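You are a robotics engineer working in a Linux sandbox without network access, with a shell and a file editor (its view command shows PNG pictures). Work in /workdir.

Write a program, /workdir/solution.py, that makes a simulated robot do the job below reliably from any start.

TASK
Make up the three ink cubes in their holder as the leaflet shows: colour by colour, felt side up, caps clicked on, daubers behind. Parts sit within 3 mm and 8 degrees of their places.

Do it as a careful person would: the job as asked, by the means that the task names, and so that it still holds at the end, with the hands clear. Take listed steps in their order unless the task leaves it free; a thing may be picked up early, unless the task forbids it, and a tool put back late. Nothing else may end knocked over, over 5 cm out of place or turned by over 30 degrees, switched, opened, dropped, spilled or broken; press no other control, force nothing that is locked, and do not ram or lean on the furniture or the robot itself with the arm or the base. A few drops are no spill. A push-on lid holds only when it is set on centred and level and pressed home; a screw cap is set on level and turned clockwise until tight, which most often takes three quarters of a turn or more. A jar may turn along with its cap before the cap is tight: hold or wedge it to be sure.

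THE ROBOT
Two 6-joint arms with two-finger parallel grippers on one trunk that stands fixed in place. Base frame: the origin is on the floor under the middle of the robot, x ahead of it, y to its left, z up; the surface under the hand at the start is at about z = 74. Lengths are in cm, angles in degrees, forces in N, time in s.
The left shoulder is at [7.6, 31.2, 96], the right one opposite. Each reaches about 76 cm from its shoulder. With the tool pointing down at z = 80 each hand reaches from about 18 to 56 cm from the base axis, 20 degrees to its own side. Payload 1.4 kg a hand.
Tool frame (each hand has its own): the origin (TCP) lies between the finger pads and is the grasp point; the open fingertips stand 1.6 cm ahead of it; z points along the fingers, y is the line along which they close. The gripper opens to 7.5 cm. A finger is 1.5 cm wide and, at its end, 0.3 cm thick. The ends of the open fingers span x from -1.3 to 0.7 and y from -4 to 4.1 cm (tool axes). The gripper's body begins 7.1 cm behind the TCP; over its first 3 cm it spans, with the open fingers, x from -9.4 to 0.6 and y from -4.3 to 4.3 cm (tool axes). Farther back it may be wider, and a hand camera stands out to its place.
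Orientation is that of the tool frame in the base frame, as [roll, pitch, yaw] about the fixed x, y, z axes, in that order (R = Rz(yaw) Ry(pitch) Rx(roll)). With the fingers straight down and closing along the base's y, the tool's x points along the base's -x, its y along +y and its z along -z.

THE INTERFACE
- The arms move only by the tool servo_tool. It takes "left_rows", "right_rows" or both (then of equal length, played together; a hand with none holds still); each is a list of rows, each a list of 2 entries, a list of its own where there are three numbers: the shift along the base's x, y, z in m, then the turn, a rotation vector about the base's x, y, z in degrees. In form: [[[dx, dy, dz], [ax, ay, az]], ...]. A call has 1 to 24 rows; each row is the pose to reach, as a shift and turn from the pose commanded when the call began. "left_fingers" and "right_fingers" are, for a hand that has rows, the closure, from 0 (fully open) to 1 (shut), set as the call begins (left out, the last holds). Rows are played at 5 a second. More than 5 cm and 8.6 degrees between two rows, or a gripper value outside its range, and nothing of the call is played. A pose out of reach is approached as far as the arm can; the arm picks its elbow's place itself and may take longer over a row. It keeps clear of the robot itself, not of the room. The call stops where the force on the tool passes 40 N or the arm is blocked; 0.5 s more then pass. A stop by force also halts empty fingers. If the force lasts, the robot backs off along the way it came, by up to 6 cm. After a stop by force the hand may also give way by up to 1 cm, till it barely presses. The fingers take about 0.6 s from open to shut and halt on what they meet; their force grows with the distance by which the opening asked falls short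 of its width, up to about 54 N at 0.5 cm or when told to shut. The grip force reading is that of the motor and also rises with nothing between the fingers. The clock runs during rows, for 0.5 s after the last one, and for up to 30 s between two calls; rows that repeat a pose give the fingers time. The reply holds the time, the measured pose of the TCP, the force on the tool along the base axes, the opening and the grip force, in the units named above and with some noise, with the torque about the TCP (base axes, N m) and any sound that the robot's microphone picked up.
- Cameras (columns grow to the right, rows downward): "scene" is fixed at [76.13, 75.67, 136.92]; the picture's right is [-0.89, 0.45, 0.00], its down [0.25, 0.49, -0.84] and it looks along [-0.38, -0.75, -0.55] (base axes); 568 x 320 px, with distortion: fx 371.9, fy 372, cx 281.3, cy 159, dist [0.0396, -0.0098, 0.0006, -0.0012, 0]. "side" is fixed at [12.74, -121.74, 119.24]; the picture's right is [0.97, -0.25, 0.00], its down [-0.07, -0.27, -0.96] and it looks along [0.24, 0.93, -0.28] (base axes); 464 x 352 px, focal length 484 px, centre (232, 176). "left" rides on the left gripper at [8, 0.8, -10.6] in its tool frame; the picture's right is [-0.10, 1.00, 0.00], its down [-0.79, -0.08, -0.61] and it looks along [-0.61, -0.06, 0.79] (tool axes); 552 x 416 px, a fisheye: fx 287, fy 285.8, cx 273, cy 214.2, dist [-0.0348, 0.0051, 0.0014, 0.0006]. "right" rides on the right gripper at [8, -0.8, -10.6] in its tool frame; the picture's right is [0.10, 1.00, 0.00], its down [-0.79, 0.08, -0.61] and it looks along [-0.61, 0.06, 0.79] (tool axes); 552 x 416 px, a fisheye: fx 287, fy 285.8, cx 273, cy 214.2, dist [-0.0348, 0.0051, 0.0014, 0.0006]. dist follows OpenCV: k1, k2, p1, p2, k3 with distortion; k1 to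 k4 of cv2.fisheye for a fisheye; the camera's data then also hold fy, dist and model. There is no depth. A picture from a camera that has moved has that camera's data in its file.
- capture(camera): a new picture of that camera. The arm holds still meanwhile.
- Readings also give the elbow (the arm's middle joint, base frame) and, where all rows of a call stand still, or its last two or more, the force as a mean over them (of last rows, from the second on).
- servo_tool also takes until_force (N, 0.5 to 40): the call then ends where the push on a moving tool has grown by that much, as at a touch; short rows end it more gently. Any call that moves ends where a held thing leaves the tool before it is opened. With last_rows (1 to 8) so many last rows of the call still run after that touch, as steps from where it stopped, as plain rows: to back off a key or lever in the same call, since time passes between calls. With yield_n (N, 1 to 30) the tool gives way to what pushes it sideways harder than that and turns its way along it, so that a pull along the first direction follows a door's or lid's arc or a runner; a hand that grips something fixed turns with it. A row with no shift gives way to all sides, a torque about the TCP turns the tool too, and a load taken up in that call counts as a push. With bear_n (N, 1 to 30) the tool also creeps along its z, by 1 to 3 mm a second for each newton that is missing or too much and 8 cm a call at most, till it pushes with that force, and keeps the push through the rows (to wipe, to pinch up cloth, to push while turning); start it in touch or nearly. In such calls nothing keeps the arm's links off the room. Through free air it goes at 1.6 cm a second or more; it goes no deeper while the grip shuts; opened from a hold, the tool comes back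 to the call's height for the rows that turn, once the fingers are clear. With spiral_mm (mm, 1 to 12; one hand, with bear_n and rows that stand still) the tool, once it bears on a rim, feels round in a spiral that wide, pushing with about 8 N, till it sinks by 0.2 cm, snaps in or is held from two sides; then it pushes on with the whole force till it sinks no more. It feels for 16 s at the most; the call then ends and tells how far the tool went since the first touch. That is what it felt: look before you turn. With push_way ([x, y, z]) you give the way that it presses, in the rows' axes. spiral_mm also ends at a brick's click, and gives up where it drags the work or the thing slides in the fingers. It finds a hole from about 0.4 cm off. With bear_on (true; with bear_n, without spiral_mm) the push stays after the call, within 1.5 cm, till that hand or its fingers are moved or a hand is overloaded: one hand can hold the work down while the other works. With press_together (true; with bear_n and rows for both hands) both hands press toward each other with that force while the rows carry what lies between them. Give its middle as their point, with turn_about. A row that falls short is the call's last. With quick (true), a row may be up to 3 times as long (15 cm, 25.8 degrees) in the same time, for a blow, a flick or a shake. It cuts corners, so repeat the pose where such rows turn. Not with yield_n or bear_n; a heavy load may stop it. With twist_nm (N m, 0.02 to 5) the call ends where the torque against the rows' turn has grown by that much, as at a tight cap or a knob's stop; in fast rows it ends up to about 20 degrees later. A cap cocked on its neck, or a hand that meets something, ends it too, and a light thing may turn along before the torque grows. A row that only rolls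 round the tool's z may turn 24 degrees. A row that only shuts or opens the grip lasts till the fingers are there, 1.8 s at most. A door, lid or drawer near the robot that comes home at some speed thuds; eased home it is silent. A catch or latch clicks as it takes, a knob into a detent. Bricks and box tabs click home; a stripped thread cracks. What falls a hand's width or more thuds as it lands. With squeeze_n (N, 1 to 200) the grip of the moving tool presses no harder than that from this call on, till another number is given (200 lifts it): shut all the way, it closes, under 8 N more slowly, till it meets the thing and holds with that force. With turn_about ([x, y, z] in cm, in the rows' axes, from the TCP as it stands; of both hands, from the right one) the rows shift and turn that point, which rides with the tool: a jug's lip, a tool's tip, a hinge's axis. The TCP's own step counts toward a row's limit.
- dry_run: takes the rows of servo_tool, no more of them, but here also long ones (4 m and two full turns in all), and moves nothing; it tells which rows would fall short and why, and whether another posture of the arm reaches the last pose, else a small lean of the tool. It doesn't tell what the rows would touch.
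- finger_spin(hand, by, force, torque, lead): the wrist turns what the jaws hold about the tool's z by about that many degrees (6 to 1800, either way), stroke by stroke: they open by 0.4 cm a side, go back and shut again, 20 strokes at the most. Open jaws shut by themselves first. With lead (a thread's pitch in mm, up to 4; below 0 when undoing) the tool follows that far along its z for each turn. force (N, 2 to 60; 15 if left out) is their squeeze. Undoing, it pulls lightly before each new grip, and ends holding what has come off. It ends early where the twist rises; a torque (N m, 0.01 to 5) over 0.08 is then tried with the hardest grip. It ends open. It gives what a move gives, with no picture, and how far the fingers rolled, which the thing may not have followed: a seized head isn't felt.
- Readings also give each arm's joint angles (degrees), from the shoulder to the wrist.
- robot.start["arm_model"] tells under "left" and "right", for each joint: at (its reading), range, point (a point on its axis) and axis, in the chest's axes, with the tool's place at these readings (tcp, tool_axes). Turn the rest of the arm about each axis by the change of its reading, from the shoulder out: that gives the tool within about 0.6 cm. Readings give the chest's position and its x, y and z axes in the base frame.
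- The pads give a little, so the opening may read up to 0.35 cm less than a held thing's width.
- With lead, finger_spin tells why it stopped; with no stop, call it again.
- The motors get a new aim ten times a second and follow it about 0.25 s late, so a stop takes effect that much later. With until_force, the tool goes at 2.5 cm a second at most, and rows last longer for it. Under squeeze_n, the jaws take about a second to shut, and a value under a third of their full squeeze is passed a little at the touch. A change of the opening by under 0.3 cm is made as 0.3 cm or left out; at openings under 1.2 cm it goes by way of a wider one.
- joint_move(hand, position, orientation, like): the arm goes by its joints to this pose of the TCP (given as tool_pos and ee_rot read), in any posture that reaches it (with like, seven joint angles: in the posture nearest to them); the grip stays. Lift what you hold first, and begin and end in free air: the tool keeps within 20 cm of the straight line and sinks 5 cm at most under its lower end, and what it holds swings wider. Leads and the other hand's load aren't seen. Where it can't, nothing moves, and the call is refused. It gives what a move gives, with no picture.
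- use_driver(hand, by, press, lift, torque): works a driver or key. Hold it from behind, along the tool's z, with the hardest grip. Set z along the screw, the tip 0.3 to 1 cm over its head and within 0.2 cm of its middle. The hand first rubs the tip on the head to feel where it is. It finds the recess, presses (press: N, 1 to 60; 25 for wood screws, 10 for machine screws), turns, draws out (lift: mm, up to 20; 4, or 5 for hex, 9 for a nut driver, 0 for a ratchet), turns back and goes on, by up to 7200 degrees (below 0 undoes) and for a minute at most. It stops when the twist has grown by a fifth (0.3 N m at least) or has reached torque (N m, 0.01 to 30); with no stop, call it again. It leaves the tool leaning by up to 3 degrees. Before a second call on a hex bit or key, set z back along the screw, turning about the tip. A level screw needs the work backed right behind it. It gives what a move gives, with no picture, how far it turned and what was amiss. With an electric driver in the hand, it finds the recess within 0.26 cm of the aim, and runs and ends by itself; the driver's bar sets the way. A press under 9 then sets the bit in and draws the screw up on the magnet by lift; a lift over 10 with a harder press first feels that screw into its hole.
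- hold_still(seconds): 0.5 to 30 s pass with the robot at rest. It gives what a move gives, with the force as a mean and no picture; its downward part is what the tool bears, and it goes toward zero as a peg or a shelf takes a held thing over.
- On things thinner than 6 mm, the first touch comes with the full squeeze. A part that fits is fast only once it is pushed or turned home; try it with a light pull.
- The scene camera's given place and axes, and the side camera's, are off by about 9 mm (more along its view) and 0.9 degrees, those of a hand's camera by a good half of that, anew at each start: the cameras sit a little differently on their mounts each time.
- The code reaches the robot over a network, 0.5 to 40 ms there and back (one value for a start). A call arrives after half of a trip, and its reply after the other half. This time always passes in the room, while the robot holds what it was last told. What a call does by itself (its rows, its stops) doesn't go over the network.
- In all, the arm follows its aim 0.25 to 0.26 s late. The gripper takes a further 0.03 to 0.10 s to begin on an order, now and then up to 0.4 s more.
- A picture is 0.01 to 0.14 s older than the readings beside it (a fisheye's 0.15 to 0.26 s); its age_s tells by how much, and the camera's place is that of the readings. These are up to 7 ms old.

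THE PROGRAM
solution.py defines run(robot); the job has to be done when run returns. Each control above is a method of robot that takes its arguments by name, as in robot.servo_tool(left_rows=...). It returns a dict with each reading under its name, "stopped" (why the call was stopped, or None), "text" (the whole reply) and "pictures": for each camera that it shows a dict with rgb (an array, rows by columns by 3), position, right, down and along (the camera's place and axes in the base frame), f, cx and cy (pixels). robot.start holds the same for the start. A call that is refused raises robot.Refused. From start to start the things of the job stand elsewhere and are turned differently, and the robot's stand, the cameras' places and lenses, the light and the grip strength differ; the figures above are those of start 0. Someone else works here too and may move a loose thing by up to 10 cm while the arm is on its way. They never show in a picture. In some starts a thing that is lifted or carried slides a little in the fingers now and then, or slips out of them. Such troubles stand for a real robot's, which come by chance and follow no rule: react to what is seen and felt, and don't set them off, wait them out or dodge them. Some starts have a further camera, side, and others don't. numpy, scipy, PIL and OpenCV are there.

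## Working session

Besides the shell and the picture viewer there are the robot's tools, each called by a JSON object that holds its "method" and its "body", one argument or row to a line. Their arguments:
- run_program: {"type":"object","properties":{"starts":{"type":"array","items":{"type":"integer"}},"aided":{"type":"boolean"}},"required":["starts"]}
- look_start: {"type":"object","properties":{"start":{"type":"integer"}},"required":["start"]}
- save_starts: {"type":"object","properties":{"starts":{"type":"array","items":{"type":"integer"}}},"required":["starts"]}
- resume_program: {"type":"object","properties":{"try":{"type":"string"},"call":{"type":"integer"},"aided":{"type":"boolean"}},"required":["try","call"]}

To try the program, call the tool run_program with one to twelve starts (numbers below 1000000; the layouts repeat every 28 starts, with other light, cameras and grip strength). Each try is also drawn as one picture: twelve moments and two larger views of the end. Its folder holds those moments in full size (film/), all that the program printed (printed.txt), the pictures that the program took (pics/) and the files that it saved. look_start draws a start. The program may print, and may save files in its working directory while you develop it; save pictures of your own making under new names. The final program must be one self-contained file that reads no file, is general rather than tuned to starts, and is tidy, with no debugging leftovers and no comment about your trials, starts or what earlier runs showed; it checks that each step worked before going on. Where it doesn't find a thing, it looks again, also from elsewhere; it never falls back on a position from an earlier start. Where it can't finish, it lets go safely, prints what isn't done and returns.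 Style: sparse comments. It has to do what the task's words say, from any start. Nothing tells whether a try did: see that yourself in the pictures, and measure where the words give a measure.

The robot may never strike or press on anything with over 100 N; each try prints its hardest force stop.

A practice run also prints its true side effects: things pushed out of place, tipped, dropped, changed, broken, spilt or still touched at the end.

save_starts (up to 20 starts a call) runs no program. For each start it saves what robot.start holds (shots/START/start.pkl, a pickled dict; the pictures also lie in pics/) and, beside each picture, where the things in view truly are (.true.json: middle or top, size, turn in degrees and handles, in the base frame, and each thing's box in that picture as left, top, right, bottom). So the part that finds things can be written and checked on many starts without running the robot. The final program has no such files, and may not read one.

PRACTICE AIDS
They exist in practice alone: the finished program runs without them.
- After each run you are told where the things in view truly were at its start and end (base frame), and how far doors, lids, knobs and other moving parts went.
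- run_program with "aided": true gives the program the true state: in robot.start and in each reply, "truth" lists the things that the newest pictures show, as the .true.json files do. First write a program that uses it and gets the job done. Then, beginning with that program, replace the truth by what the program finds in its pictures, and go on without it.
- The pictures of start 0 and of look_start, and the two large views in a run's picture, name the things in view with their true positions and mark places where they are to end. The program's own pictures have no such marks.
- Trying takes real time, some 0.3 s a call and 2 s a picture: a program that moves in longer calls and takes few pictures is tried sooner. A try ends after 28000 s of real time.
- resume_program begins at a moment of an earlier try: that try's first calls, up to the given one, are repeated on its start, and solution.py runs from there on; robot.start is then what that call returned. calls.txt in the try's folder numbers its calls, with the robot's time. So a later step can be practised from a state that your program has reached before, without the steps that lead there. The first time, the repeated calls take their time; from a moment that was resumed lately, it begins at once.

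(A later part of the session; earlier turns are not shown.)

```bash
cd /workdir && ls && cat build.sh && wc -l src/*.py && cat src/a_geom.py src/b_shapes.py
```

```text
build.sh
pics
runs
shots
solution.py
src
start0
tmp
#!/bin/bash
cd /workdir
if [ "$1" = final ]; then cat src/[a-z]_*.py | grep -v '# dev$' > solution.py; else cat src/[a-z]_*.py $1 tmp/devwrap.py > solution.py; fi
python -c "import ast;ast.parse(open('/workdir/solution.py').read())" && wc -l solution.py
   82 src/a_geom.py
  114 src/b_shapes.py
  220 src/c_view.py
  177 src/d_find.py
  308 src/e_arm.py
  123 src/f_plan.py
  223 src/g_scene.py
  414 src/h_job.py
 1661 total
"""Make up three ink cubes in their holder: bases, felts, caps, then daubers.

Lengths are in cm, angles in degrees, poses are 4 x 4 matrices in the base frame.
"""
from collections import namedtuple

import cv2
import numpy as np
from scipy import ndimage
from scipy.optimize import least_squares
from scipy.spatial.transform import Rotation

TABLE = 74.0
COLOURS = ('teal', 'purple', 'orange')
WOOD, WHITE, GRIPPER, NONE = 3, 4, 5, 6
KINDS = ('base', 'felt', 'cap', 'dauber')
SIDE = {'left': 1, 'right': -1}
UP = np.array([0.0, 0.0, 1.0])

Name = namedtuple('Name', 'colour kind')


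class Trouble(Exception):
    """A step didn't work; the job goes on from the state that is then found."""


# ---------------------------------------------------------------- poses

def pose(position=(0, 0, 0), turn=(0, 0, 0)):
    T = np.eye(4)
    T[:3, :3] = cv2.Rodrigues(np.radians(np.asarray(turn, float)))[0]
    T[:3, 3] = position
    return T


def inv(T):
    return np.linalg.inv(T)


def apply(T, points):
    return np.asarray(points, float) @ T[:3, :3].T + T[:3, 3]


def turn_of(T):
    return Rotation.from_matrix(T[:3, :3]).as_rotvec(degrees=True)


def twist(T):
    return np.r_[T[:3, 3], turn_of(T)]


def shifted(T, shift):
    return pose(shift) @ T


def upright(x, y, z, yaw):
    return pose((x, y, z), (0, 0, yaw))


def yaw_of(T):
    return np.degrees(np.arctan2(T[1, 0] - T[0, 1], T[0, 0] + T[1, 1]))


def tilt_of(T):
    return np.degrees(np.arccos(np.clip(T[2, 2], -1, 1)))


def pitch_of(tool):
    return np.degrees(np.arctan2(-tool[2, 0], -tool[2, 2]))


def wrap(angle, period=360):
    return (angle + period / 2) % period - period / 2


def unit(v):
    return v / (np.linalg.norm(v, axis=-1, keepdims=True) + 1e-12)


def hand_pose(position, yaw, pitch):
    """Tool pose with a level closing line; pitch leans the fingers away from the camera's side."""
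    return upright(*position, yaw) @ pose(turn=(0, 180 - pitch, 0))


# ---------------------------------------------------------------- shapes

AXES = np.array([[1.0, 0, 0], [0, 1, 0], [-1, 0, 0], [0, -1, 0]])


def square_edges(half, z, margin=0.3, step=0.22):
    """Rows of point, direction and outward normal along a level square."""
    along = np.linspace(margin - half, half - margin, int(2 * (half - margin) / step) + 1)
    return np.array([np.r_[n * half + np.cross(UP, n) * t + UP * z, np.cross(UP, n), n]
                     for n in AXES for t in along])


def circle_edges(radius, z, count=28):
    a = np.arange(count) * 2 * np.pi / count
    n = np.c_[np.cos(a), np.sin(a), 0 * a]
    return np.c_[n * radius + UP * z, np.cross(UP, n), n]


def facing(edges, outward, upward):
    return np.c_[edges[:, :6], outward * edges[:, 6:] + upward * UP]


def solid(*levels):
    """Points of a convex body, from squares (half width, corner radius, height) or circles (radius, height)."""
    rings = []
    for half, *radius, z in levels:
        if radius:
            arc = [(half - radius[0] * (1 - np.cos(a)), half - radius[0] * (1 - np.sin(a)))
                   for a in np.linspace(0, np.pi / 2, 4)]
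            rings += [n * a + np.cross(UP, n) * b + UP * z for n in AXES for a, b in arc]
        else:
            rings += list(circle_edges(half, z, 40)[:, :3])
    return np.array(rings)


def block(half, low, high):
    return np.array([[-half, -half, low], [half, half, high]])


def skin(ring, half, height):
    """Rows of point, direction and normal all over a box or a cylinder."""
    sides = [ring(half, z) for z in np.arange(0.25, height, 0.5)]
    ends = [facing(ring(r, z), 0, up) for z, up in ((0, -1), (height, 1)) for r in np.arange(0.3, half, 0.5)]
    return np.vstack(sides + ends)


def box_skin(half, height):
    return skin(lambda r, z: square_edges(r, z, 0.25, 0.55), half, height)


def round_skin(radius, height):
    return skin(lambda r, z: circle_edges(r, z, int(12 * r)), radius, height)


class Shape:
    """A part with its origin in the middle of its underside; lines are edges inside its outline."""

    def __init__(self, width, height, pieces, lines, skin, plain=lambda points: np.zeros(len(points), bool), coloured=None):
        self.width, self.height, self.pieces, self.lines = width, height, pieces, lines
        self.skin, self.plain = skin, plain(skin[:, :3])
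        self.coloured = np.vstack(pieces) if coloured is None else coloured
        self.middle = (self.coloured.min(0) + self.coloured.max(0)) / 2
        self.box = block(width / 2, 0, height)


DAUBER_DOME = ((1.1, 4.18), (0.85, 4.6), (0.55, 4.7), (0.1, 4.8))
SHAPES = {
    'base': Shape(4.0, 2.1, [solid((2.0, 0.24, 0.07), (2.0, 0.24, 1.6)), solid((1.71, 0, 1.6), (1.71, 0, 2.04), (1.5, 0, 2.1))],
                  facing(square_edges(1.44, 2.1), -1, -0.12), box_skin(2.0, 1.7)),
    'felt': Shape(2.8, 1.5, [solid((1.4, 0.12, 0.58), (1.4, 0.12, 1.4), (1.3, 0.12, 1.5))],
                  np.zeros((0, 9)), box_skin(1.4, 1.5), lambda points: points[:, 2] < 0.58),
    'cap': Shape(4.0, 1.6, [solid((2.0, 0.23, -0.03), (2.0, 0.23, 1.54), (1.89, 0.23, 1.65))],
                 facing(circle_edges(0.99, 1.64), 0, 1), box_skin(2.0, 1.64),
                 lambda points: np.linalg.norm(points - 1.64 * UP, axis=1) < 0.99),
    'dauber': Shape(2.2, 4.8, [solid((0.89, 0), (0.99, 0.1), (0.99, 3.3)), solid((1.1, 3.19), *DAUBER_DOME)],
                    facing(circle_edges(1.1, 3.61, 36), 1, -0.3), round_skin(1.0, 4.6), lambda points: points[:, 2] < 3.6,
                    solid((1.1, 3.61), *DAUBER_DOME)),
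}

HOLDER_TOP = TABLE + 2.0
COLUMN = {'orange': 7.5, 'purple': 0.0, 'teal': -7.5}
DAUBER_ROW = 5.8
POCKETS = ((0.0, 2.05), (DAUBER_ROW, 1.05))
FRAME = 0.5
PLATE = np.array([[-4.0, -12.4, -2.0], [8.3, 12.4, 0.0]])


def frame_edges():
    """Edges of the holder's painted frames, with their colours; normals point off the paint."""
    edges, colours = [], []
    for colour, y in COLUMN.items():
        for x, half in POCKETS:
            for rim in (facing(square_edges(half, 0, step=0.35), -1, 0),
                        square_edges(half + FRAME, 0, margin=0.65, step=0.35)):
                edges.append(rim + np.r_[x, y, np.zeros(7)])
                colours += [COLOURS.index(colour)] * len(rim)
    return np.vstack(edges), np.array(colours)


FRAME_EDGES, FRAME_COLOURS = frame_edges()


def blocked(points, eye, box, grow):
    """Which of the points a box hides from the eye."""
    way = eye - points + 1e-9
    a, b = (box[0] - grow - points) / way, (box[1] + grow - points) / way
    enter, leave = np.minimum(a, b).max(1), np.maximum(a, b).min(1)
    return (leave > np.maximum(enter, 0)) & (enter < 1)


def distance_to(box, points):
    return np.linalg.norm(np.maximum(np.maximum(box[0] - points, points - box[1]), 0), axis=-1)
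```

```bash
cd /workdir && cat src/c_view.py src/d_find.py
```

```text
# ---------------------------------------------------------------- pictures

class View:
    """A hand camera's picture, balanced on the table's white and sorted by colour."""

    def __init__(self, picture, camera):
        self.camera = camera
        self.focal = np.array([picture['f'], picture['fy']])
        self.centre = np.array([picture['cx'], picture['cy']])
        self.dist = np.asarray(picture['dist'], float)
        rgb = picture['rgb'].astype(np.float32)
        self.size = np.array(rgb.shape[1::-1])
        x, y = np.meshgrid(np.arange(20, self.size[0] - 20, 5), np.arange(5, self.size[1], 5))
        spots = self.on_level(np.stack([x, y], -1), TABLE)
        tones = rgb[y, x][(abs(spots[..., 0] - 50) < 30) & (abs(spots[..., 1]) < 55)]
        tones = tones if len(tones) > 200 else rgb[y, x].reshape(-1, 3)
        tones = tones[tones.min(1) > 0.62 * tones.max(1)]
        rgb /= np.median(tones[tones.sum(1) >= np.percentile(tones.sum(1), 60)], 0)
        self.light = rgb ** 2.2
        hue, sat, value = cv2.split(cv2.cvtColor(cv2.GaussianBlur(rgb, (0, 0), 0.6), cv2.COLOR_RGB2HSV))
        chroma = sat * value
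        label = np.full(hue.shape, NONE, np.uint8)
        label[(sat < 0.2) & (value > 0.5)] = WHITE
        label[(hue >= 28.5) & (hue < 48) & (sat > 0.22) & (chroma > 0.08)] = WOOD
        label[(hue > 158) & (hue < 200) & (sat > 0.3) & (chroma > 0.07)] = 0
        label[(hue > 245) & (hue < 305) & (sat > 0.24) & (chroma > 0.07)] = 1
        label[(hue > 10) & (hue < 28.5) & (sat > 0.45) & (chroma > 0.15)] = 2
        dark = (label == NONE) & (value < 0.5) & (chroma < 0.1)
        dark = cv2.morphologyEx(dark.astype(np.uint8), cv2.MORPH_OPEN, np.ones((3, 3)))
        _, blobs, stats, _ = cv2.connectedComponentsWithStats(dark)
        large = stats[:, cv2.CC_STAT_AREA] > 1500
        large[0] = False
        label[large[blobs]] = GRIPPER
        self.label = label
        self.masked = cv2.dilate((label == GRIPPER).astype(np.uint8), np.ones((5, 5)))
        self.masked[[0, 1, 2, -3, -2, -1]] = self.masked[:, [0, 1, 2, -3, -2, -1]] = 1

    def project(self, points):
        """Pixels of points given in the camera's frame."""
        r = np.hypot(points[..., 0], points[..., 1]) + 1e-12
        angle = np.arctan2(r, points[..., 2])
        bent = angle * np.polyval(np.r_[self.dist[::-1], 1], angle ** 2)
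        return points[..., :2] * (bent / r)[..., None] * self.focal + self.centre

    def pixels(self, points):
        return self.project(apply(inv(self.camera), points))

    def rays(self, pixels):
        flat = (np.asarray(pixels, float) - self.centre) / self.focal
        bent = np.linalg.norm(flat, axis=-1) + 1e-12
        angle = bent
        for _ in range(5):
            angle = bent / np.polyval(np.r_[self.dist[::-1], 1], angle ** 2)
        return np.concatenate([flat * (np.sin(angle) / bent)[..., None], np.cos(angle)[..., None]], -1)

    def on_level(self, pixels, z):
        rays = self.rays(pixels) @ self.camera[:3, :3].T
        return self.camera[:3, 3] + rays * ((z - self.camera[2, 3]) / np.minimum(rays[..., 2], -1e-3))[..., None]

    def at(self, image, pixels):
        index = np.clip(np.rint(pixels).astype(int), 0, self.size - 1)
        return image[index[..., 1], index[..., 0]]

    def share(self, *labels):
        return cv2.GaussianBlur(np.isin(self.label, labels).astype(np.float32), (0, 0), 0.8)

    def normals(self, points, directions):
        """Pixels and picture normals of edge points given in the camera's frame."""
        pixels = self.project(points)
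        along = unit(self.project(points + 0.01 * directions) - pixels)
        return pixels, along[:, ::-1] * (1, -1)

    def profiles(self, image, pixels, normals, span):
        """The image's slope across each edge, in half-pixel steps."""
        steps = np.arange(-span - 2.5, span + 2.6, 0.5)
        lines = pixels[:, None] + steps[:, None] * normals[:, None]
        along = normals[:, None, ::-1] * (1, -1)
        values = np.mean([cv2.remap(image, (lines + k * along).astype(np.float32), None, cv2.INTER_CUBIC)
                          for k in (-1.5, -0.5, 0.5, 1.5)], 0)
        return steps[4:-4], values, 2 * ndimage.gaussian_filter1d(values, 1.3, axis=1, order=1)[:, 4:-4]

    def find_outline(self, share, pixels, normals, span):
        """Offsets at which a colour ends along the outward normals, and their weights."""
        steps, _, slope = self.profiles(share, pixels, normals, span)
        offsets, height = peaks(steps, -slope * (1 - 0.3 * abs(steps) / span))
        found = pixels + (offsets[:, None] + 1) * normals
        return offsets, ((height > 0.12) & (self.at(self.masked, found) == 0)).astype(float)

    def find_edges(self, pixels, normals, span):
        """Offsets of the sharpest change of any colour near the pixels, and their weights."""
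        steps, values, slope = self.profiles(self.light, pixels, normals, span)
        offsets, height = peaks(steps, np.linalg.norm(slope, axis=2))
        contrast = height / (np.linalg.norm(values, axis=2).mean(1) + 0.03)
        return offsets, np.clip((contrast - 0.04) / 0.2, 0, 1) * (self.at(self.masked, pixels) == 0)


def peaks(steps, curves):
    inner = curves[:, 1:-1]
    tops = np.where((inner >= curves[:, :-2]) & (inner >= curves[:, 2:]), inner, 0)
    rows, i = np.arange(len(curves)), tops.argmax(1) + 1
    a, b, c = curves[rows, i - 1], curves[rows, i], curves[rows, i + 1]
    return steps[i] + 0.5 * np.clip(0.5 * (c - a) / np.maximum(2 * b - a - c, 1e-9), -0.5, 0.5), tops.max(1)


def hull_of(view, T, cloud):
    pixels = view.project(apply(T, cloud)).astype(np.float32)
    order = cv2.convexHull(pixels, returnPoints=False)[:, 0]
    return cloud[order], pixels[order]


def outline(view, T, cloud, step=4.0):
    """Points and directions round the silhouette of a convex cloud; their picture normals face out."""
    hull, pixels = hull_of(view, T, cloud)
    sides = np.roll(hull, -1, 0) - hull
    lengths = np.linalg.norm(np.roll(pixels, -1, 0) - pixels, axis=1)
    ends = np.cumsum(lengths)
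    marks = np.linspace(0, ends[-1], int(np.clip(ends[-1] / step, 24, 90)), endpoint=False)
    i = np.searchsorted(ends, marks, side='right')
    return np.c_[hull[i] + sides[i] * (1 - (ends[i] - marks) / lengths[i])[:, None], unit(sides[i])]


def depth_in(view, T, cloud, points):
    hull = hull_of(view, T, cloud)[1]
    return np.array([cv2.pointPolygonTest(hull, p, True) for p in view.project(apply(T, points)).tolist()])


def silhouette(view, T, pieces):
    rows = []
    for piece in pieces:
        edges = outline(view, T, piece)
        for other in pieces:
            if other is not piece:
                edges = edges[depth_in(view, T, other, edges[:, :3]) < -0.7]
        rows.append(edges)
    return np.vstack(rows)


def visible_edges(view, T, shape):
    lines = shape.lines[((inv(T)[:3, 3] - shape.lines[:, :3]) * shape.lines[:, 6:]).sum(1) > 0]
    inside = depth_in(view, T, np.vstack(shape.pieces), lines[:, :3]) > 3.5
    return np.vstack([silhouette(view, T, shape.pieces), lines[inside, :6]])


def hidden_by(view, points, obstacles):
    """Which points (camera's frame) lie behind the gripper or one of the (pose, box) pairs (base frame)."""
    hidden = view.at(view.masked, view.project(points)) > 0
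    for T, box in obstacles:
        back = inv(T) @ view.camera
        hidden |= blocked(apply(back, points), back[:3, 3], box, 0.1)
    return hidden


class Fit:
    """A pose in the camera's frame, how many edge points were found for it, and how many were sought."""

    def __init__(self, T, found=0, sought=1, information=None):
        self.T, self.found, self.sought, self.information = T, found, sought, information
        self.share = found / max(sought, 1)


def fit_edges(view, prior, sigma, measure, spans, start=None):
    """Move a pose (camera's frame) onto the picture's edges; sigma is the prior's spread in its own axes."""
    fit = Fit(prior if start is None else start)
    stiffness = 1 / np.asarray(sigma, float)
    for span in spans:
        points, targets, normals, weights, sought = measure(fit.T, span)
        if (weights > 0).sum() < 6:
            return Fit(fit.T, 0, sought)
        x = twist(inv(prior) @ fit.T)

        def misses(x):
            return ((view.project(apply(prior @ pose(x[:3], x[3:]), points)) - targets) * normals).sum(1)

        slopes = np.array([misses(x + 1e-3 * e) - misses(x) for e in np.eye(6)]).T * 1e3
        for softness in (span / 2, span / 3, span / 5, span / 5):
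            r = misses(x)
            w = weights / (1 + (r / softness) ** 2) / (0.35 * span) ** 2
            information = slopes.T @ (slopes * w[:, None])
            x = x - np.linalg.solve(information + np.diag(stiffness ** 2), slopes.T @ (w * r) + stiffness ** 2 * x)
        found = ((abs(misses(x)) < 0.45 * span) & (weights > 0)).sum()
        fit = Fit(prior @ pose(x[:3], x[3:]), found, sought, information)
    return fit


def part_measure(view, name, obstacles=()):
    shape, label = SHAPES[name.kind], COLOURS.index(name.colour)
    share = view.share(label, WOOD) if name.kind == 'dauber' else view.share(label)

    def measure(T, span):
        coarse = span > 1.5
        edges = silhouette(view, T, shape.pieces) if coarse else visible_edges(view, T, shape)
        points = apply(T, edges[:, :3])
        pixels, normals = view.normals(points, edges[:, 3:] @ T[:3, :3].T)
        offsets, weights = view.find_outline(share, pixels, normals, span) if coarse else view.find_edges(pixels, normals, span)
        seen = ~hidden_by(view, points, obstacles)
        return edges[:, :3], pixels + offsets[:, None] * normals, normals, weights * seen, seen.sum()

    return measure


def holder_measure(view, obstacles=()):
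    shares = [view.share(label) for label in range(3)]

    def measure(T, span):
        points = apply(T, FRAME_EDGES[:, :3])
        pixels, normals = view.normals(points, FRAME_EDGES[:, 3:6] @ T[:3, :3].T)
        width = ((view.project(points + FRAME * FRAME_EDGES[:, 6:] @ T[:3, :3].T) - pixels) * normals).sum(1)
        normals = normals * np.sign(width)[:, None]
        offsets, weights = np.zeros((2, len(points)))
        for label, share in enumerate(shares):
            own = FRAME_COLOURS == label
            if span > 1.5:
                offsets[own], weights[own] = view.find_outline(share, pixels[own], normals[own], span)
            else:
                offsets[own], weights[own] = view.find_edges(pixels[own], normals[own], span)
        seen = ~hidden_by(view, points, obstacles) & (abs(width) > (1.5 if span > 1.5 else 2.8))
        return FRAME_EDGES[:, :3], pixels + offsets[:, None] * normals, normals, weights * seen, seen.sum()

    return measure


# ---------------------------------------------------------------- finding things

# how many candidates go on, and how far they are shifted and turned at random
SEARCH = ((36, 1.2, 0), (36, 0.6, 2), (36, 0.3, 5), (24, 0.2, 7), (16, 0.15, 6), (12, 0.12, 4), (8, 0.08, 3), (6, 0.05, 2))


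def find_holder(view):
    """A rough pose of the holder, from the pattern of its frames on a map of the table."""
    cell = 0.25
    x, y = np.meshgrid(np.arange(22, 80, cell), np.arange(-50, 50, cell), indexing='ij')
    pixels = view.pixels(np.stack([x, y, np.full(x.shape, HOLDER_TOP)], -1)).astype(np.float32)
    maps = [cv2.GaussianBlur(cv2.remap(view.share(label), pixels, None, cv2.INTER_LINEAR), (0, 0), 1.5)
            for label in range(4)]
    spots = np.stack(np.meshgrid(*[np.arange(-16, 16.1, cell)] * 2, indexing='ij'), -1)
    best = (-np.inf, None)
    for yaw in range(-24, 25, 6):
        for stretch in ((0.8, 0.9), (0.9, 0.95), (1, 1), (1.12, 1.06), (1.25, 1.12)):
            local = spots / stretch @ upright(0, 0, 0, yaw)[:2, :2]
            plate = ((local > PLATE[0, :2]) & (local < PLATE[1, :2])).all(-1)
            score = 0.3 * cv2.matchTemplate(maps[WOOD], (plate - 0.4 * ~plate).astype(np.float32), cv2.TM_CCORR) / plate.sum()
            for label, colour in enumerate(COLOURS):
                rings = sum(abs(abs(local - (row, COLUMN[colour])).max(-1) - half - FRAME / 2) < FRAME / 2
                            for row, half in POCKETS).astype(np.float32)
                score += cv2.matchTemplate(maps[label], rings / rings.sum() - plate / np.float32(plate.sum()), cv2.TM_CCORR)
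            i, j = np.unravel_index(score.argmax(), score.shape)
            best = max(best, (score[i, j], (x[i, j] + 16, y[i, j] + 16, HOLDER_TOP, yaw)))
    return upright(*best[1])


def fit_holder(view, guess, spread, obstacles=()):
    """The holder's pose in the camera's frame; spread is the guess's error in cm."""
    prior = inv(view.camera) @ guess
    spans = [s for s in (20, 14, 10, 7) if s < 1.5 * spread * view.focal[0] / np.linalg.norm(prior[:3, 3])]
    sigma = spread * np.array([1, 1, 1, 2, 2, 2])
    return fit_edges(view, prior, sigma, holder_measure(view, obstacles), spans + [5, 4, 2.5, 1.5, 1.5, 1.5])


def fit_part(view, name, guess, sigma, obstacles=(), spans=(8, 5, 3, 1.5, 1.5, 1.5)):
    """A part's fit, with its pose in the base frame."""
    fit = fit_edges(view, inv(view.camera) @ guess, sigma, part_measure(view, name, obstacles), spans)
    fit.T = view.camera @ fit.T
    return fit


def centroid(polygon):
    m = cv2.moments(polygon)
    return np.array([m['m10'], m['m01']]) / max(m['m00'], 1e-9)


def match_blob(view, blob, kind):
    """How well a part standing on the table explains a convex blob, and that part's pose."""
    cloud, back = SHAPES[kind].coloured, inv(view.camera)
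    level = TABLE + SHAPES[kind].middle[2]
    middle, area = centroid(blob), cv2.contourArea(blob)
    place = aim = view.on_level(middle, level)

    def seen_at(yaw):
        return hull_of(view, back @ upright(*place[:2], TABLE, yaw), cloud)[1]

    def overlap(yaw):
        hull = seen_at(yaw)
        common = cv2.intersectConvexConvex((hull + middle - centroid(hull)).astype(np.float32), blob)[0]
        return common / (area + cv2.contourArea(hull) - common)

    if not 0.55 < area / max(cv2.contourArea(seen_at(0)), 1) < 1.6:
        return 0.0, None
    yaw = 0 if kind == 'dauber' else max(range(0, 90, 15), key=overlap)
    yaw = 0 if kind == 'dauber' else max(range(yaw - 9, yaw + 10, 3), key=overlap)
    place = 2 * aim - view.on_level(centroid(seen_at(yaw)), level)
    return overlap(yaw), upright(*place[:2], TABLE, yaw)


def marks_agree(view, T, kind):
    """Caps have a white disc, daubers a wooden shaft; bases and felts have neither."""
    shape = SHAPES[kind]
    top = view.at(view.label, view.pixels(apply(T, circle_edges(0.5, shape.height)[:, :3])))
    if kind == 'dauber':
        shaft = view.pixels(apply(T, [(0, 0, z) for z in np.arange(0, 3, 0.2)]))
        shaft = view.at(view.label, shaft)
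        return 0.8 + 0.2 * min(3 * np.mean(shaft == WOOD), 1)
    return 1 - 0.5 * abs(np.mean(top > 2) - (kind == 'cap'))


def sight_parts(view):
    """Yields name, pose and score of whatever looks like a part on the table."""
    for label, colour in enumerate(COLOURS):
        mask = cv2.morphologyEx((view.label == label).astype(np.uint8), cv2.MORPH_OPEN, np.ones((2, 2)), anchor=(0, 0))
        mask = np.roll(mask, (1, 1), (0, 1))
        for contour in cv2.findContours(mask, cv2.RETR_EXTERNAL, cv2.CHAIN_APPROX_NONE)[0]:
            points = contour[:, 0]
            if len(points) < 20 or view.at(view.masked, points).mean() > 0.08:
                continue
            blob = cv2.convexHull(np.vstack([points + 0.5 * n for n in AXES[:, :2]]).astype(np.float32))[:, 0]
            x, y, _ = view.on_level(centroid(blob), TABLE + 1)
            if not (12 < x < 90 and abs(y) < 62):
                continue
            solidity = min(1.06 * cv2.contourArea(contour) / max(cv2.contourArea(cv2.convexHull(contour)), 1), 1)
            matches = [(*match_blob(view, blob, kind), kind) for kind in KINDS]
            matches = [(score * solidity * marks_agree(view, T, kind), kind, T) for score, T, kind in matches if score]
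            if matches:
                score, kind, T = max(matches, key=lambda m: m[0])
                if score > 0.7:
                    yield Name(colour, kind), T, score


def find_tip(view, guess):
    """The pixel of a fingertip, which points up in the picture."""
    zoom, half = 4, 24
    shade = cv2.getRectSubPix(view.light.max(2), (2 * half + 1,) * 2, tuple(guess))
    dark = cv2.resize(shade, None, fx=zoom, fy=zoom, interpolation=cv2.INTER_CUBIC) < 0.45 * np.percentile(shade, 75)
    blobs, _ = ndimage.label(dark)
    root = np.bincount(blobs[-1], minlength=2)[1:].argmax() + 1
    y, x = np.nonzero(blobs == root)
    if len(y) == 0 or y.min() == 0:
        return None
    return guess - half + (np.array([x[y < y.min() + 2 * zoom].mean(), y.min() - 0.5]) + 0.5) / zoom - 0.5


class Clues:
    """What a picture says for or against a part in some pose; stray marks the unexplained pixels of its colour."""

    def __init__(self, view, name, stray, obstacles):
        self.view, self.shape, self.obstacles = view, SHAPES[name.kind], obstacles
        other = WOOD if name.kind == 'dauber' else WHITE
        paints = [np.select([view.label >= GRIPPER, view.label == label], [0, gain], -1)
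                  for label, gain in ((COLOURS.index(name.colour), 0.4 + 0.6 * stray), (other, 0.6))]
        self.paints = cv2.GaussianBlur(np.dstack(paints).astype(np.float32), (0, 0), 1)
        light = cv2.GaussianBlur(view.light, (0, 0), 1)
        slopes = np.array(np.gradient(light, axis=(1, 0))) / (np.linalg.norm(light, axis=2, keepdims=True) + 0.03)
        angles = np.arange(8) * np.pi / 8
        contrast = np.dstack([np.linalg.norm(np.cos(a) * slopes[0] + np.sin(a) * slopes[1], axis=2) for a in angles])
        edges = np.clip((contrast - 2 * np.roll(contrast, 4, 2) - 0.015) / 0.06, 0, 1).astype(np.float32)
        self.edges = ndimage.gaussian_filter(edges, (1.2, 1.2, 0))

    def support(self, centre, poses):
        """Scores of the edges and of the colours for poses near a centre, and how many points each rests on."""
        view, shape, back = self.view, self.shape, inv(self.view.camera)
        T, poses = back @ centre, back @ poses

        def seen(rows):
            return ~hidden_by(view, apply(T, rows[:, :3]), self.obstacles)

        def read(image, rows, layers):
            pixels = view.project(rows[:, :3] @ poses[:, :3, :3].transpose(0, 2, 1) + poses[:, None, :3, 3])
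            x, y = np.clip(np.rint(pixels).astype(int), 0, view.size - 1).transpose(2, 0, 1)
            return image[y, x, layers]

        edges = visible_edges(view, T, shape)
        edges = edges[seen(edges)]
        normals = view.normals(apply(T, edges[:, :3]), edges[:, 3:] @ T[:3, :3].T)[1]
        bins = np.rint(np.arctan2(normals[:, 1], normals[:, 0]) / np.pi * 8).astype(int) % 8
        weights = (unit(inv(T)[:3, 3] - shape.skin[:, :3]) * shape.skin[:, 6:]).sum(1)
        front = (weights > 0) & seen(shape.skin)
        return np.array([(read(self.edges, edges, bins) - 0.3).sum(1),
                         read(self.paints, shape.skin[front], shape.plain[front].astype(int)) @ weights[front]])


def fit_fallen(clues, kind, spot):
    """The score and pose of a part that may rest any way up near a spot, by a random search that narrows."""
    shape, dice = SHAPES[kind], np.random.default_rng(0)
    rests = [(0, 0)] if kind == 'dauber' else [(tilt, yaw) for tilt in (0, 180) for yaw in range(0, 90, 15)]
    rests += [(90, yaw) for yaw in range(0, 360, 15)]

    def climb(T, shift, turn):
        poses = np.tile(T, (200, 1, 1))
        poses[1:, :3, :3] = Rotation.from_rotvec(dice.normal(0, turn, (199, 3)), degrees=True).as_matrix() @ T[:3, :3]
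        poses[1:, :3, 3] = apply(T, shape.middle) + dice.normal(0, shift, (199, 3)) - poses[1:, :3, :3] @ shape.middle
        scores = sum(clue.support(T, poses).sum(0) for clue in clues)
        return scores.max(), poses[scores.argmax()]

    found = [(0, upright(*spot, yaw) @ pose(turn=(0, tilt, 0)) @ pose(-shape.middle)) for tilt, yaw in rests]
    for count, shift, turn in SEARCH:
        found = sorted((climb(T, shift, turn) for _, T in found[:count]), key=lambda fit: -fit[0])
    trace('      fits', *('%.0f/%.0f' % (s, tilt_of(T)) for s, T in found), sum(clue.support(found[0][1], found[0][1][None]) for clue in clues)[:, 0])  # dev
    return found[0]
```

```bash
cd /workdir && cat src/e_arm.py src/f_plan.py
```

```text
# ---------------------------------------------------------------- arms

UPPER, FORE, WRIST_LINK, ELBOW_BEND = 26.4, 25.22, 7.4, 13.76
WRIST = np.array([-4.4, 0.0, -16.63])
LOWEST = np.array([-100, -88, 29, -88, 2, -118])
HIGHEST = np.array([100, 118, 175, 88, 178, 118])
JOINT_LAG = np.array([0.08, 0.35, 0.15, 0.1, 0.1, 0.15])
STIFFNESS = np.array([75, 75, 75, 11, 11, 11])
TIP_CORNER = np.array([0.4, 0.1, 1.6])
# joint offsets, sag of three joints, shift and turn of the camera on its mount, shift of the arm's foot
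ERROR_SPREAD = np.r_[1, 2, 1.5, 3, 2.5, 3, [1.5] * 3, [0.5] * 6, [3] * 3]


def cross(a, b):
    return np.array([a[1] * b[2] - a[2] * b[1], a[2] * b[0] - a[0] * b[2], a[0] * b[1] - a[1] * b[0]])


def joints_for(side, T):
    """Joint angles for a tool pose; beyond reach, the elbow's angle goes on past its limit."""
    R = T[:3, :3]
    wrist = T[:3, 3] + R @ WRIST - (6, 30 * side, 96)
    swing = np.arctan2(wrist[1], wrist[0])
    out, across = np.array([np.cos(swing), np.sin(swing), 0]), np.array([-np.sin(swing), np.cos(swing), 0])
    z = R[:, 2]
    slope = np.arctan2(z[2], z @ out)
    normal = cross(across, np.cos(slope) * out + np.sin(slope) * UP)
    u, v = wrist @ out - 2 - WRIST_LINK * np.cos(slope), wrist[2] - WRIST_LINK * np.sin(slope)
    c = (u * u + v * v - UPPER ** 2 - FORE ** 2) / (2 * UPPER * FORE)
    bend = np.arccos(max(c, -1)) if c <= 1 else -np.arccosh(c)
    upper = np.arctan2(v, u) + np.arctan2(FORE * np.sin(bend), UPPER + FORE * np.cos(bend))
    elbow = bend + np.radians(ELBOW_BEND)
    return np.degrees([-side * swing, np.pi / 2 - upper, elbow, upper - elbow - slope, np.arccos(-side * z @ across),
                       side * np.arctan2(R[:, 0] @ cross(normal, z), R[:, 0] @ normal)])


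def forward(side, joints):
    """The tool's pose, and the weight's leverage on shoulder, elbow and wrist."""
    q = np.radians(joints)
    out = np.array([np.cos(q[0]), -side * np.sin(q[0]), 0])
    across = np.array([-out[1], out[0], 0])
    slopes = np.pi / 2 - q[1] + np.array([0, np.radians(ELBOW_BEND) - q[2], -q[2] - q[3]])
    links = np.outer(np.cos(slopes), out) + np.outer(np.sin(slopes), UP)
    z = links[2] * np.sin(q[4]) - side * across * np.cos(q[4])
    normal = cross(across, links[2])
    x = normal * np.cos(q[5]) + side * cross(normal, z) * np.sin(q[5])
    T = np.eye(4)
    T[:3, :3] = np.array([x, cross(z, x), z]).T
    T[:3, 3] = (6, 30 * side, 96) + 2 * out + (UPPER, FORE, WRIST_LINK) @ links - T[:3, :3] @ WRIST
    upper, fore, hand = np.cos(slopes) * (UPPER, FORE, WRIST_LINK) + (0, 0, 4.6 * z @ out)
    return T, np.array([(2.6 * upper + 1.9 * fore + hand) / 100, (1.9 * fore + hand) / 60, hand / 20])


def joint_margin(joints):
    return min((joints - LOWEST).min(), (HIGHEST - joints).min())


def limited(joints):
    """Joints kept in their range; an arm that can't stretch so far still points at its goal."""
    short = max(LOWEST[2] + 1 - joints[2], 0)
    return np.clip(joints + short * np.array([0, -0.5, 1, -0.5, 0, 0]), LOWEST + 1, HIGHEST - 0.5)


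def between(A, B, share):
    T = pose(turn=share * turn_of(B @ inv(A))) @ A
    T[:3, 3] = A[:3, 3] + share * (B[:3, 3] - A[:3, 3])
    return T


def gap(A, B):
    return np.linalg.norm(A[:3, 3] - B[:3, 3]), np.linalg.norm(turn_of(A @ inv(B)))


def eased(length):
    """Shares of a way, row by row, that start and stop gently; length counts rows at full speed."""
    for count in range(1, 25):
        rows = np.arange(1, count + 1)
        speeds = np.minimum(np.minimum(rows, rows[::-1]), 4) / 4
        if speeds.sum() >= length:
            break
    return np.cumsum(speeds) / speeds.sum()


class Arm:
    """One arm; poses given to it and by it are true ones, corrected by its calibration."""

    def __init__(self, robot, hand):
        self.robot, self.hand, self.side = robot, hand, SIDE[hand]
        self.take(robot.start)
        self.command = self.reading
        self.mount = inv(self.reading) @ camera_pose(robot.start['pictures'][hand])
        self.errors = np.zeros(len(ERROR_SPREAD))
        self.foot = np.array([6.0, 30 * self.side, 0])
        self.parked = self.snapped = self.halted = False

    def take(self, reply):
        self.reply, self.width = reply, reply[self.hand + '_width']
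        self.reading = pose(reply[self.hand + '_tool_pos'])
        self.reading[:3, :3] = Rotation.from_euler('xyz', reply[self.hand + '_ee_rot'], degrees=True).as_matrix()

    @property
    def tool(self):
        return self.true_tool(self.reading, self.errors)

    def joint_errors(self, joints, errors):
        return errors[:6] + np.r_[0, errors[6:9] * forward(self.side, joints)[1], 0, 0]

    def true_tool(self, reading, errors):
        joints = joints_for(self.side, reading)
        return shifted(forward(self.side, joints + self.joint_errors(joints, errors))[0], errors[15:])

    def true_mount(self, errors):
        return pose(errors[9:12]) @ self.mount @ pose(turn=errors[12:15])

    def true_camera(self, reading, errors):
        return self.true_tool(reading, errors) @ self.true_mount(errors)

    def true_joints(self, T):
        return joints_for(self.side, shifted(T, -self.errors[15:]))

    def joints(self, T):
        """The joint readings at which the tool is truly at T."""
        true = self.true_joints(T)
        return true - self.joint_errors(true - self.joint_errors(true, self.errors), self.errors)

    def margin(self, T):
        true = self.true_joints(T)
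        return min(joint_margin(true), joint_margin(true - self.errors[:6] - (0, 0, self.errors[7], 0, 0, 0)))

    def look(self):
        picture = self.robot.capture(camera=self.hand)['pictures'][self.hand]
        self.reading = camera_pose(picture) @ inv(self.mount)
        view = View(picture, self.true_camera(self.reading, self.errors))
        view.reading = self.reading
        return view

    def play(self, poses, **options):
        """Send commanded poses as rows; False if the arm was stopped on the way."""
        if 'opening' in options:
            options[self.hand + '_fingers'] = float(np.clip(1 - options.pop('opening') / 7.5, 0, 1))
        for first in range(0, len(poses), 24):
            chunk = poses[first:first + 24]
            rows = [[((T[:3, 3] - self.command[:3, 3]) / 100).tolist(), turn_of(T @ inv(self.command)).tolist()] for T in chunk]
            self.take(self.robot.servo_tool(**{self.hand + '_rows': rows}, **options))
            self.command = chunk[-1]
            self.snapped |= 'snap' in self.reply['text']
            if self.reply['stopped'] or 'out of reach' in self.reply['text']:
                self.command, self.halted = self.reading, True
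                return False
        return True

    def aim(self, joints):
        return forward(self.side, limited(joints))[0]

    def follow(self, joint_path, pace, **options):
        """Run through joint positions in even rows, and come to rest at the last."""
        poses, last = [], self.command
        for T in map(self.aim, joint_path):
            shift, turn = gap(last, T)
            count = int(max(shift / pace, turn / 8.0)) + 1
            poses += [between(last, T, (i + 1) / count) for i in range(count)]
            last = T
        return self.play(poses + poses[-1:], **options)

    def line(self, start, target):
        shift, turn = gap(start, target)
        count = int(max(shift / 1.5, turn / 7.0)) + 1
        return [self.joints(between(start, target, (i + 1) / count)) for i in range(count)]

    def glide(self, joint_path, pace, **options):
        """Follow a path through free air, eased in and out, for the soft joints overshoot."""
        self.parked = False
        path = np.array([limited(joints) for joints in [joints_for(self.side, self.command)] + joint_path])
        poses = [self.aim(joints) for joints in path]
        steps = np.c_[np.array(list(map(gap, poses, poses[1:]))) / (pace, 7.5), abs(np.diff(path, axis=0)) / (4, 3, 3.5, 6, 7, 7.5)]
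        marks = np.r_[0, np.cumsum(steps.max(1) + 1e-6)]
        legs = int(marks[-1] / 18) + 1
        for leg in range(legs):
            stops = (leg + np.r_[eased(marks[-1] / legs), 1, 1, 1]) * marks[-1] / legs
            if not self.play([self.aim([np.interp(stop, marks, angles) for angles in path.T]) for stop in stops], **options):
                raise Trouble(self.reply['stopped'] or 'a pose was out of reach')
        trace('      gap %.2f %.2f' % gap(self.command, self.reading), level=1 + (gap(self.command, self.reading)[0] < 0.7))  # dev
        if gap(self.command, self.reading)[0] > 2:
            raise Trouble('something is in the way')

    def move(self, target, pace=2.0, **options):
        """Go straight to the target, aiming past it by the joints' friction."""
        path = self.line(self.tool, target)
        way = path[-1] - joints_for(self.side, self.reading)
        self.glide([q + JOINT_LAG * np.clip(way / 0.5, -1, 1) for q in path], pace, **options)

    def recover(self):
        """Lift the hand clear. A stop leaves the robot's command off the reported pose, so find it again."""
        if self.tool[2, 3] < TABLE + 9:
            self.follow([self.joints(self.raised(self.tool, self.tool[2, 3] + 4))], 1)
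        for rise, share in ((1.5, 1), (-1.0, 0.5)) if self.halted else ():
            self.follow([joints_for(self.side, shifted(self.command, rise * UP))], 0.4)
            self.command = between(self.command, self.reading, share)
        self.halted = False

    def rise(self, height, **options):
        self.move(self.raised(self.tool, self.tool[2, 3] + height), **options)

    def reach(self, target, shift, turn, **options):
        """Every move ends a little off by chance, so go on until one ends near enough."""
        self.move(target, 1.0, **options)
        for _ in range(8):
            off = gap(self.tool, target)
            if off[0] < shift and off[1] < turn:
                return
            now, aim = joints_for(self.side, self.reading), joints_for(self.side, self.command)
            self.glide([aim + 0.6 * (self.joints(target) - now)], 1.0)
        trace('      unsettled %.2f %.2f' % gap(self.tool, target))  # dev
        if gap(self.tool, target)[0] > shift + 0.3:
            raise Trouble('something is in the way')

    def descend(self):
        """Go down till something bears the hand, which then stays behind its command."""
        start = self.tool
        for depth in np.arange(1.2, 10, 0.6):
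            going = self.follow([self.joints(shifted(start, -depth * UP))], 0.4)
            if not going or self.reading[2, 3] - self.command[2, 3] > 0.6:
                return
        raise Trouble('the table was not felt')

    def relax(self):
        self.follow([self.joints(self.tool)], 1)

    def pressing(self, T, force, point):
        """The joint aim at which the soft arm, held at T, pushes on a point with a force."""
        joints, point = self.joints(T), apply(inv(T), point)
        places = np.array([apply(forward(self.side, joints + 0.01 * e)[0], point) for e in np.eye(7, 6)])
        levers = (places[:6] - places[6]) / np.radians(0.01) / 100
        return joints + np.degrees(levers @ force / STIFFNESS)

    def travel(self, target, floor, **options):
        """Rise to the floor height, swing over by the joints and come down on the target."""
        if self.margin(target) < -3:
            raise Trouble('it is out of reach')
        above, over = self.raised(self.tool, floor), self.raised(target, floor)
        if gap(self.tool, above)[0] > 0.5:
            self.move(above)
        a, b = joints_for(self.side, above), joints_for(self.side, over)
        swing = [self.withdrawn(self.raised(forward(self.side, a + share * (b - a))[0], floor))
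                 for share in np.linspace(0, 1, 13)[1:-1]]
        self.glide([self.joints(T) for T in swing + [over]], 4.0, **options)
        if gap(over, target)[0] > 0.3:
            self.move(target)

    def park(self):
        if not self.parked:
            self.travel(hand_pose((25, 44 * self.side, 96), 0, 0), TABLE + 14)
            self.parked = True

    def outward(self, place):
        """The level direction from the arm's foot to a place."""
        return unit((place - self.foot) * (1, 1, 0))

    def raised(self, T, height):
        """T lifted to a height, and drawn back as far as the reach demands."""
        rise = height - T[2, 3]
        if rise <= 0:
            return T
        choices = [shifted(T, rise * (UP - k * self.outward(T[:3, 3]))) for k in np.arange(0, 0.8, 0.1)]
        return max(choices, key=lambda P: min(self.margin(P), 4))

    def withdrawn(self, T):
        """T drawn back from where the leaflet may stand."""
        way = self.outward(T[:3, 3])
        return shifted(T, -way * max(past_leaflet(apply(T, hand_points(7.5)), LEAFLET_FOOT), 0) / max(way[0], 0.5))

    def grip(self, opening, rows=4, **options):
        self.play([self.reading] * rows, opening=opening, **options)


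def camera_pose(picture):
    T = pose(picture['position'])
    T[:3, :3] = Rotation.from_matrix(np.array([picture['right'], picture['down'], picture['along']]).T).as_matrix()
    return T


def tip_points(width):
    return np.array([(TIP_CORNER + (0, width / 2, 0)) * (1, side, 1) for side in (-1, 1)])


def calibrate(arms, holder, sights, tips):
    """Fit the arms' errors and the holder's pose to (arm, view, holder fit) triples and to fingertip rays."""
    # whatever its turn, the TCP is known to lie near its reading
    usual = [(arm, hand_pose((x, y * arm.side, TABLE + 8), 0, x - 35)) for arm in arms for x in (35, 55) for y in (10, 42)]
    weights = [np.linalg.cholesky(inv(4 * inv(fit.information + np.eye(6)) + np.diag([0.08] * 3 + [0.12] * 3) ** 2)).T
               for _, _, fit in sights]

    def misses(x):
        errors = dict(zip(arms, x[3:].reshape(len(arms), -1)))
        H = upright(x[0], x[1], HOLDER_TOP, x[2])
        rows = [W @ twist(inv(arm.true_camera(view.reading, errors[arm]) @ fit.T) @ H)
                for (arm, view, fit), W in zip(sights, weights)]
        rows += [(unit(apply(inv(arm.true_mount(errors[arm])), tip_points(7.5))) - tips[arm]).ravel() / 0.002
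                 for arm in arms if arm in tips]
        rows += [(arm.true_tool(T, errors[arm]) - T)[:3, 3] / 0.5 for arm, T in usual]
        return np.concatenate(rows + [errors[arm] / ERROR_SPREAD for arm in arms])

    x = np.r_[holder[:2, 3], yaw_of(holder), np.concatenate([arm.errors for arm in arms])]
    x = least_squares(misses, x, loss='soft_l1', f_scale=2.5, max_nfev=15, ftol=1e-4).x
    for arm, errors in zip(arms, x[3:].reshape(len(arms), -1)):
        arm.errors = errors
    return upright(x[0], x[1], HOLDER_TOP, x[2])


# ---------------------------------------------------------------- planning grips

GRIP_LEVEL = {'base': 1.0, 'felt': 0.95, 'cap': 0.65, 'dauber': 2.6}
SEAT_LEVEL = {'base': -0.75, 'felt': 0.65, 'cap': 0.9, 'dauber': -0.7}
ENTRY_LEVEL = {'base': 0.0, 'felt': 1.35, 'cap': 1.35, 'dauber': 0.0}
CARRY_LEVEL = TABLE + 7.0
LEAFLET_FOOT = 64.0
LEANS = (-38, 44)
TRUNK = np.array([[-30, -60, 0], [17.0, 60, 86.2]])

Grip = namedtuple('Grip', 'cost tool opening')


def finger_points():
    """One finger's skin in the tool's frame, with y counted from its pad."""
    points = []
    for z in (1.6, 1.1, 0.6, 0, -0.7, -1.5, -2.4, -3.4, -4.5, -5.7, -7.1):
        back = np.interp(-z, (-1.6, -0.3, 7.1), (-0.5, -1.3, -9.4))
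        thick = np.interp(-z, (-1.6, 0.2, 7.1), (0.3, 0.65, 2.8))
        points += [(x, y, z) for x in np.linspace(back, 0.55, int((0.55 - back) / 0.8) + 2) for y in (0, thick)]
    return np.array(points)


def box_points(xs, ys, zs):
    return np.array([(x, y, z) for x in np.linspace(*xs) for y in np.linspace(*ys) for z in np.linspace(*zs)])


FINGER = finger_points()
PALM = np.vstack([box_points((-9.4, 0.6, 3), (-4.3, 4.3, 3), (-10, -7.1, 2)), box_points((-8.5, 0, 2), (-4, 4, 2), (-21, -15, 2)),
                  box_points((6.8, 10.2, 3), (-2.6, 2.6, 4), (-13.2, -9.8, 3))])


def hand_points(opening):
    finger = FINGER + (0, opening / 2, 0)
    return np.vstack([finger, finger * (1, -1, 1), PALM])


def grip_pose(kind, yaw, pitch):
    """The tool's pose in the frame of the part it grips."""
    lean = np.radians(pitch)
    height = GRIP_LEVEL[kind] + 1.6 * np.cos(lean) + 0.5 * abs(np.sin(lean))
    return upright(0, 0, 0, yaw) @ hand_pose((-0.9 * np.sin(lean), 0, height), 0, pitch)


def touch_pose(spot, heading, pitch, roll=0):
    """The tool's pose with the tips of its shut fingers on a spot."""
    T = hand_pose((0, 0, 0), heading, pitch) @ pose(turn=(0, 0, roll))
    return shifted(T, spot - apply(T, (0.4 * np.cos(np.radians(roll)), 0, 1.6)))


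def past_leaflet(points, foot):
    """How far points reach through the plane of a leaflet that leans back from its foot."""
    return (points[:, 0] - foot - 0.45 * (points[:, 2] - TABLE)).max()


def clearance(tool, opening, obstacles):
    """The hand's least distance from the obstacles, all the way down to this pose."""
    points = apply(tool, hand_points(opening))
    least = min(points[-len(PALM):, 2].min() - TABLE - 1, distance_to(TRUNK, points).min(),
                1 - past_leaflet(points, max(LEAFLET_FOOT, tool[0, 3] + 4)))
    for T, box in obstacles:
        if np.linalg.norm(T[:2, 3] - tool[:2, 3]) < 32:
            distances = distance_to(box, apply(inv(T), points))
            least = min(least, distances.min(), distances[-len(PALM):].min() - 0.7)
    return least


def best_grip(arm, kind, part, pitch, obstacles, rooms, liking=lambda tool: 0, yaws=None):
    """The cheapest way to have the hand on a part at this pitch, or None; rooms are spare openings to try."""
    best = None
    for yaw in yaws or range(0, 360, 15 if kind == 'dauber' else 90):
        tool = part @ grip_pose(kind, yaw, pitch)
        margin = min(arm.margin(tool), arm.margin(shifted(tool, 2.5 * UP)))
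        if margin < 6:
            continue
        strain = 20 / margin + 0.004 * abs(joints_for(arm.side, tool)[4:] - (90, 0)).sum() + liking(tool)
        if best and strain > best.cost:
            continue
        for room in rooms:
            opening = SHAPES[kind].width + room
            free = clearance(tool, opening, obstacles)
            cost = strain + 1.5 * (rooms[0] - room) + 4 * max(0.7 - free, 0)
            if free > 0.15 and (best is None or cost < best.cost):
                best = Grip(cost, tool, opening)
            if free > 0.7:
                break
    return best


def landing(pitch):
    """For the hand's pitch on the upright part: the least quarter turns at which the part can be put down,
    the hand's pitch then, and the tilt that is left."""
    for face in (0, 90, -90, 180, -180):
        lean = np.clip(pitch - face, *LEANS)
        if abs(pitch - face - lean) < 16:
            return face, lean, abs(pitch - face - lean)


def stands(T):
    return tilt_of(T) < 12 and T[2, 3] < TABLE + 0.9


def heading_of(tool):
    """The level direction in which the hand faces, from its closing line."""
    return np.degrees(np.arctan2(-tool[0, 1], tool[1, 1]))


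def bearing(way):
    return np.degrees(np.arctan2(way[1], way[0]))


def facing_way(kind, T, heading):
    """The same part, with its x axis on the side nearest to a heading."""
    turn = heading - yaw_of(T)
    return T @ upright(0, 0, 0, turn if kind == 'dauber' else 90 * round(turn / 90))


def look_pose(spot, yaw, pitch, distance):
    """A tool pose that has a spot in the free half of the picture."""
    T = hand_pose((0, 0, 0), yaw, pitch)
    return shifted(T, spot - apply(T, np.array([8, 0, -10.6]) + distance * np.array([-0.42, 0, 0.91])))
```

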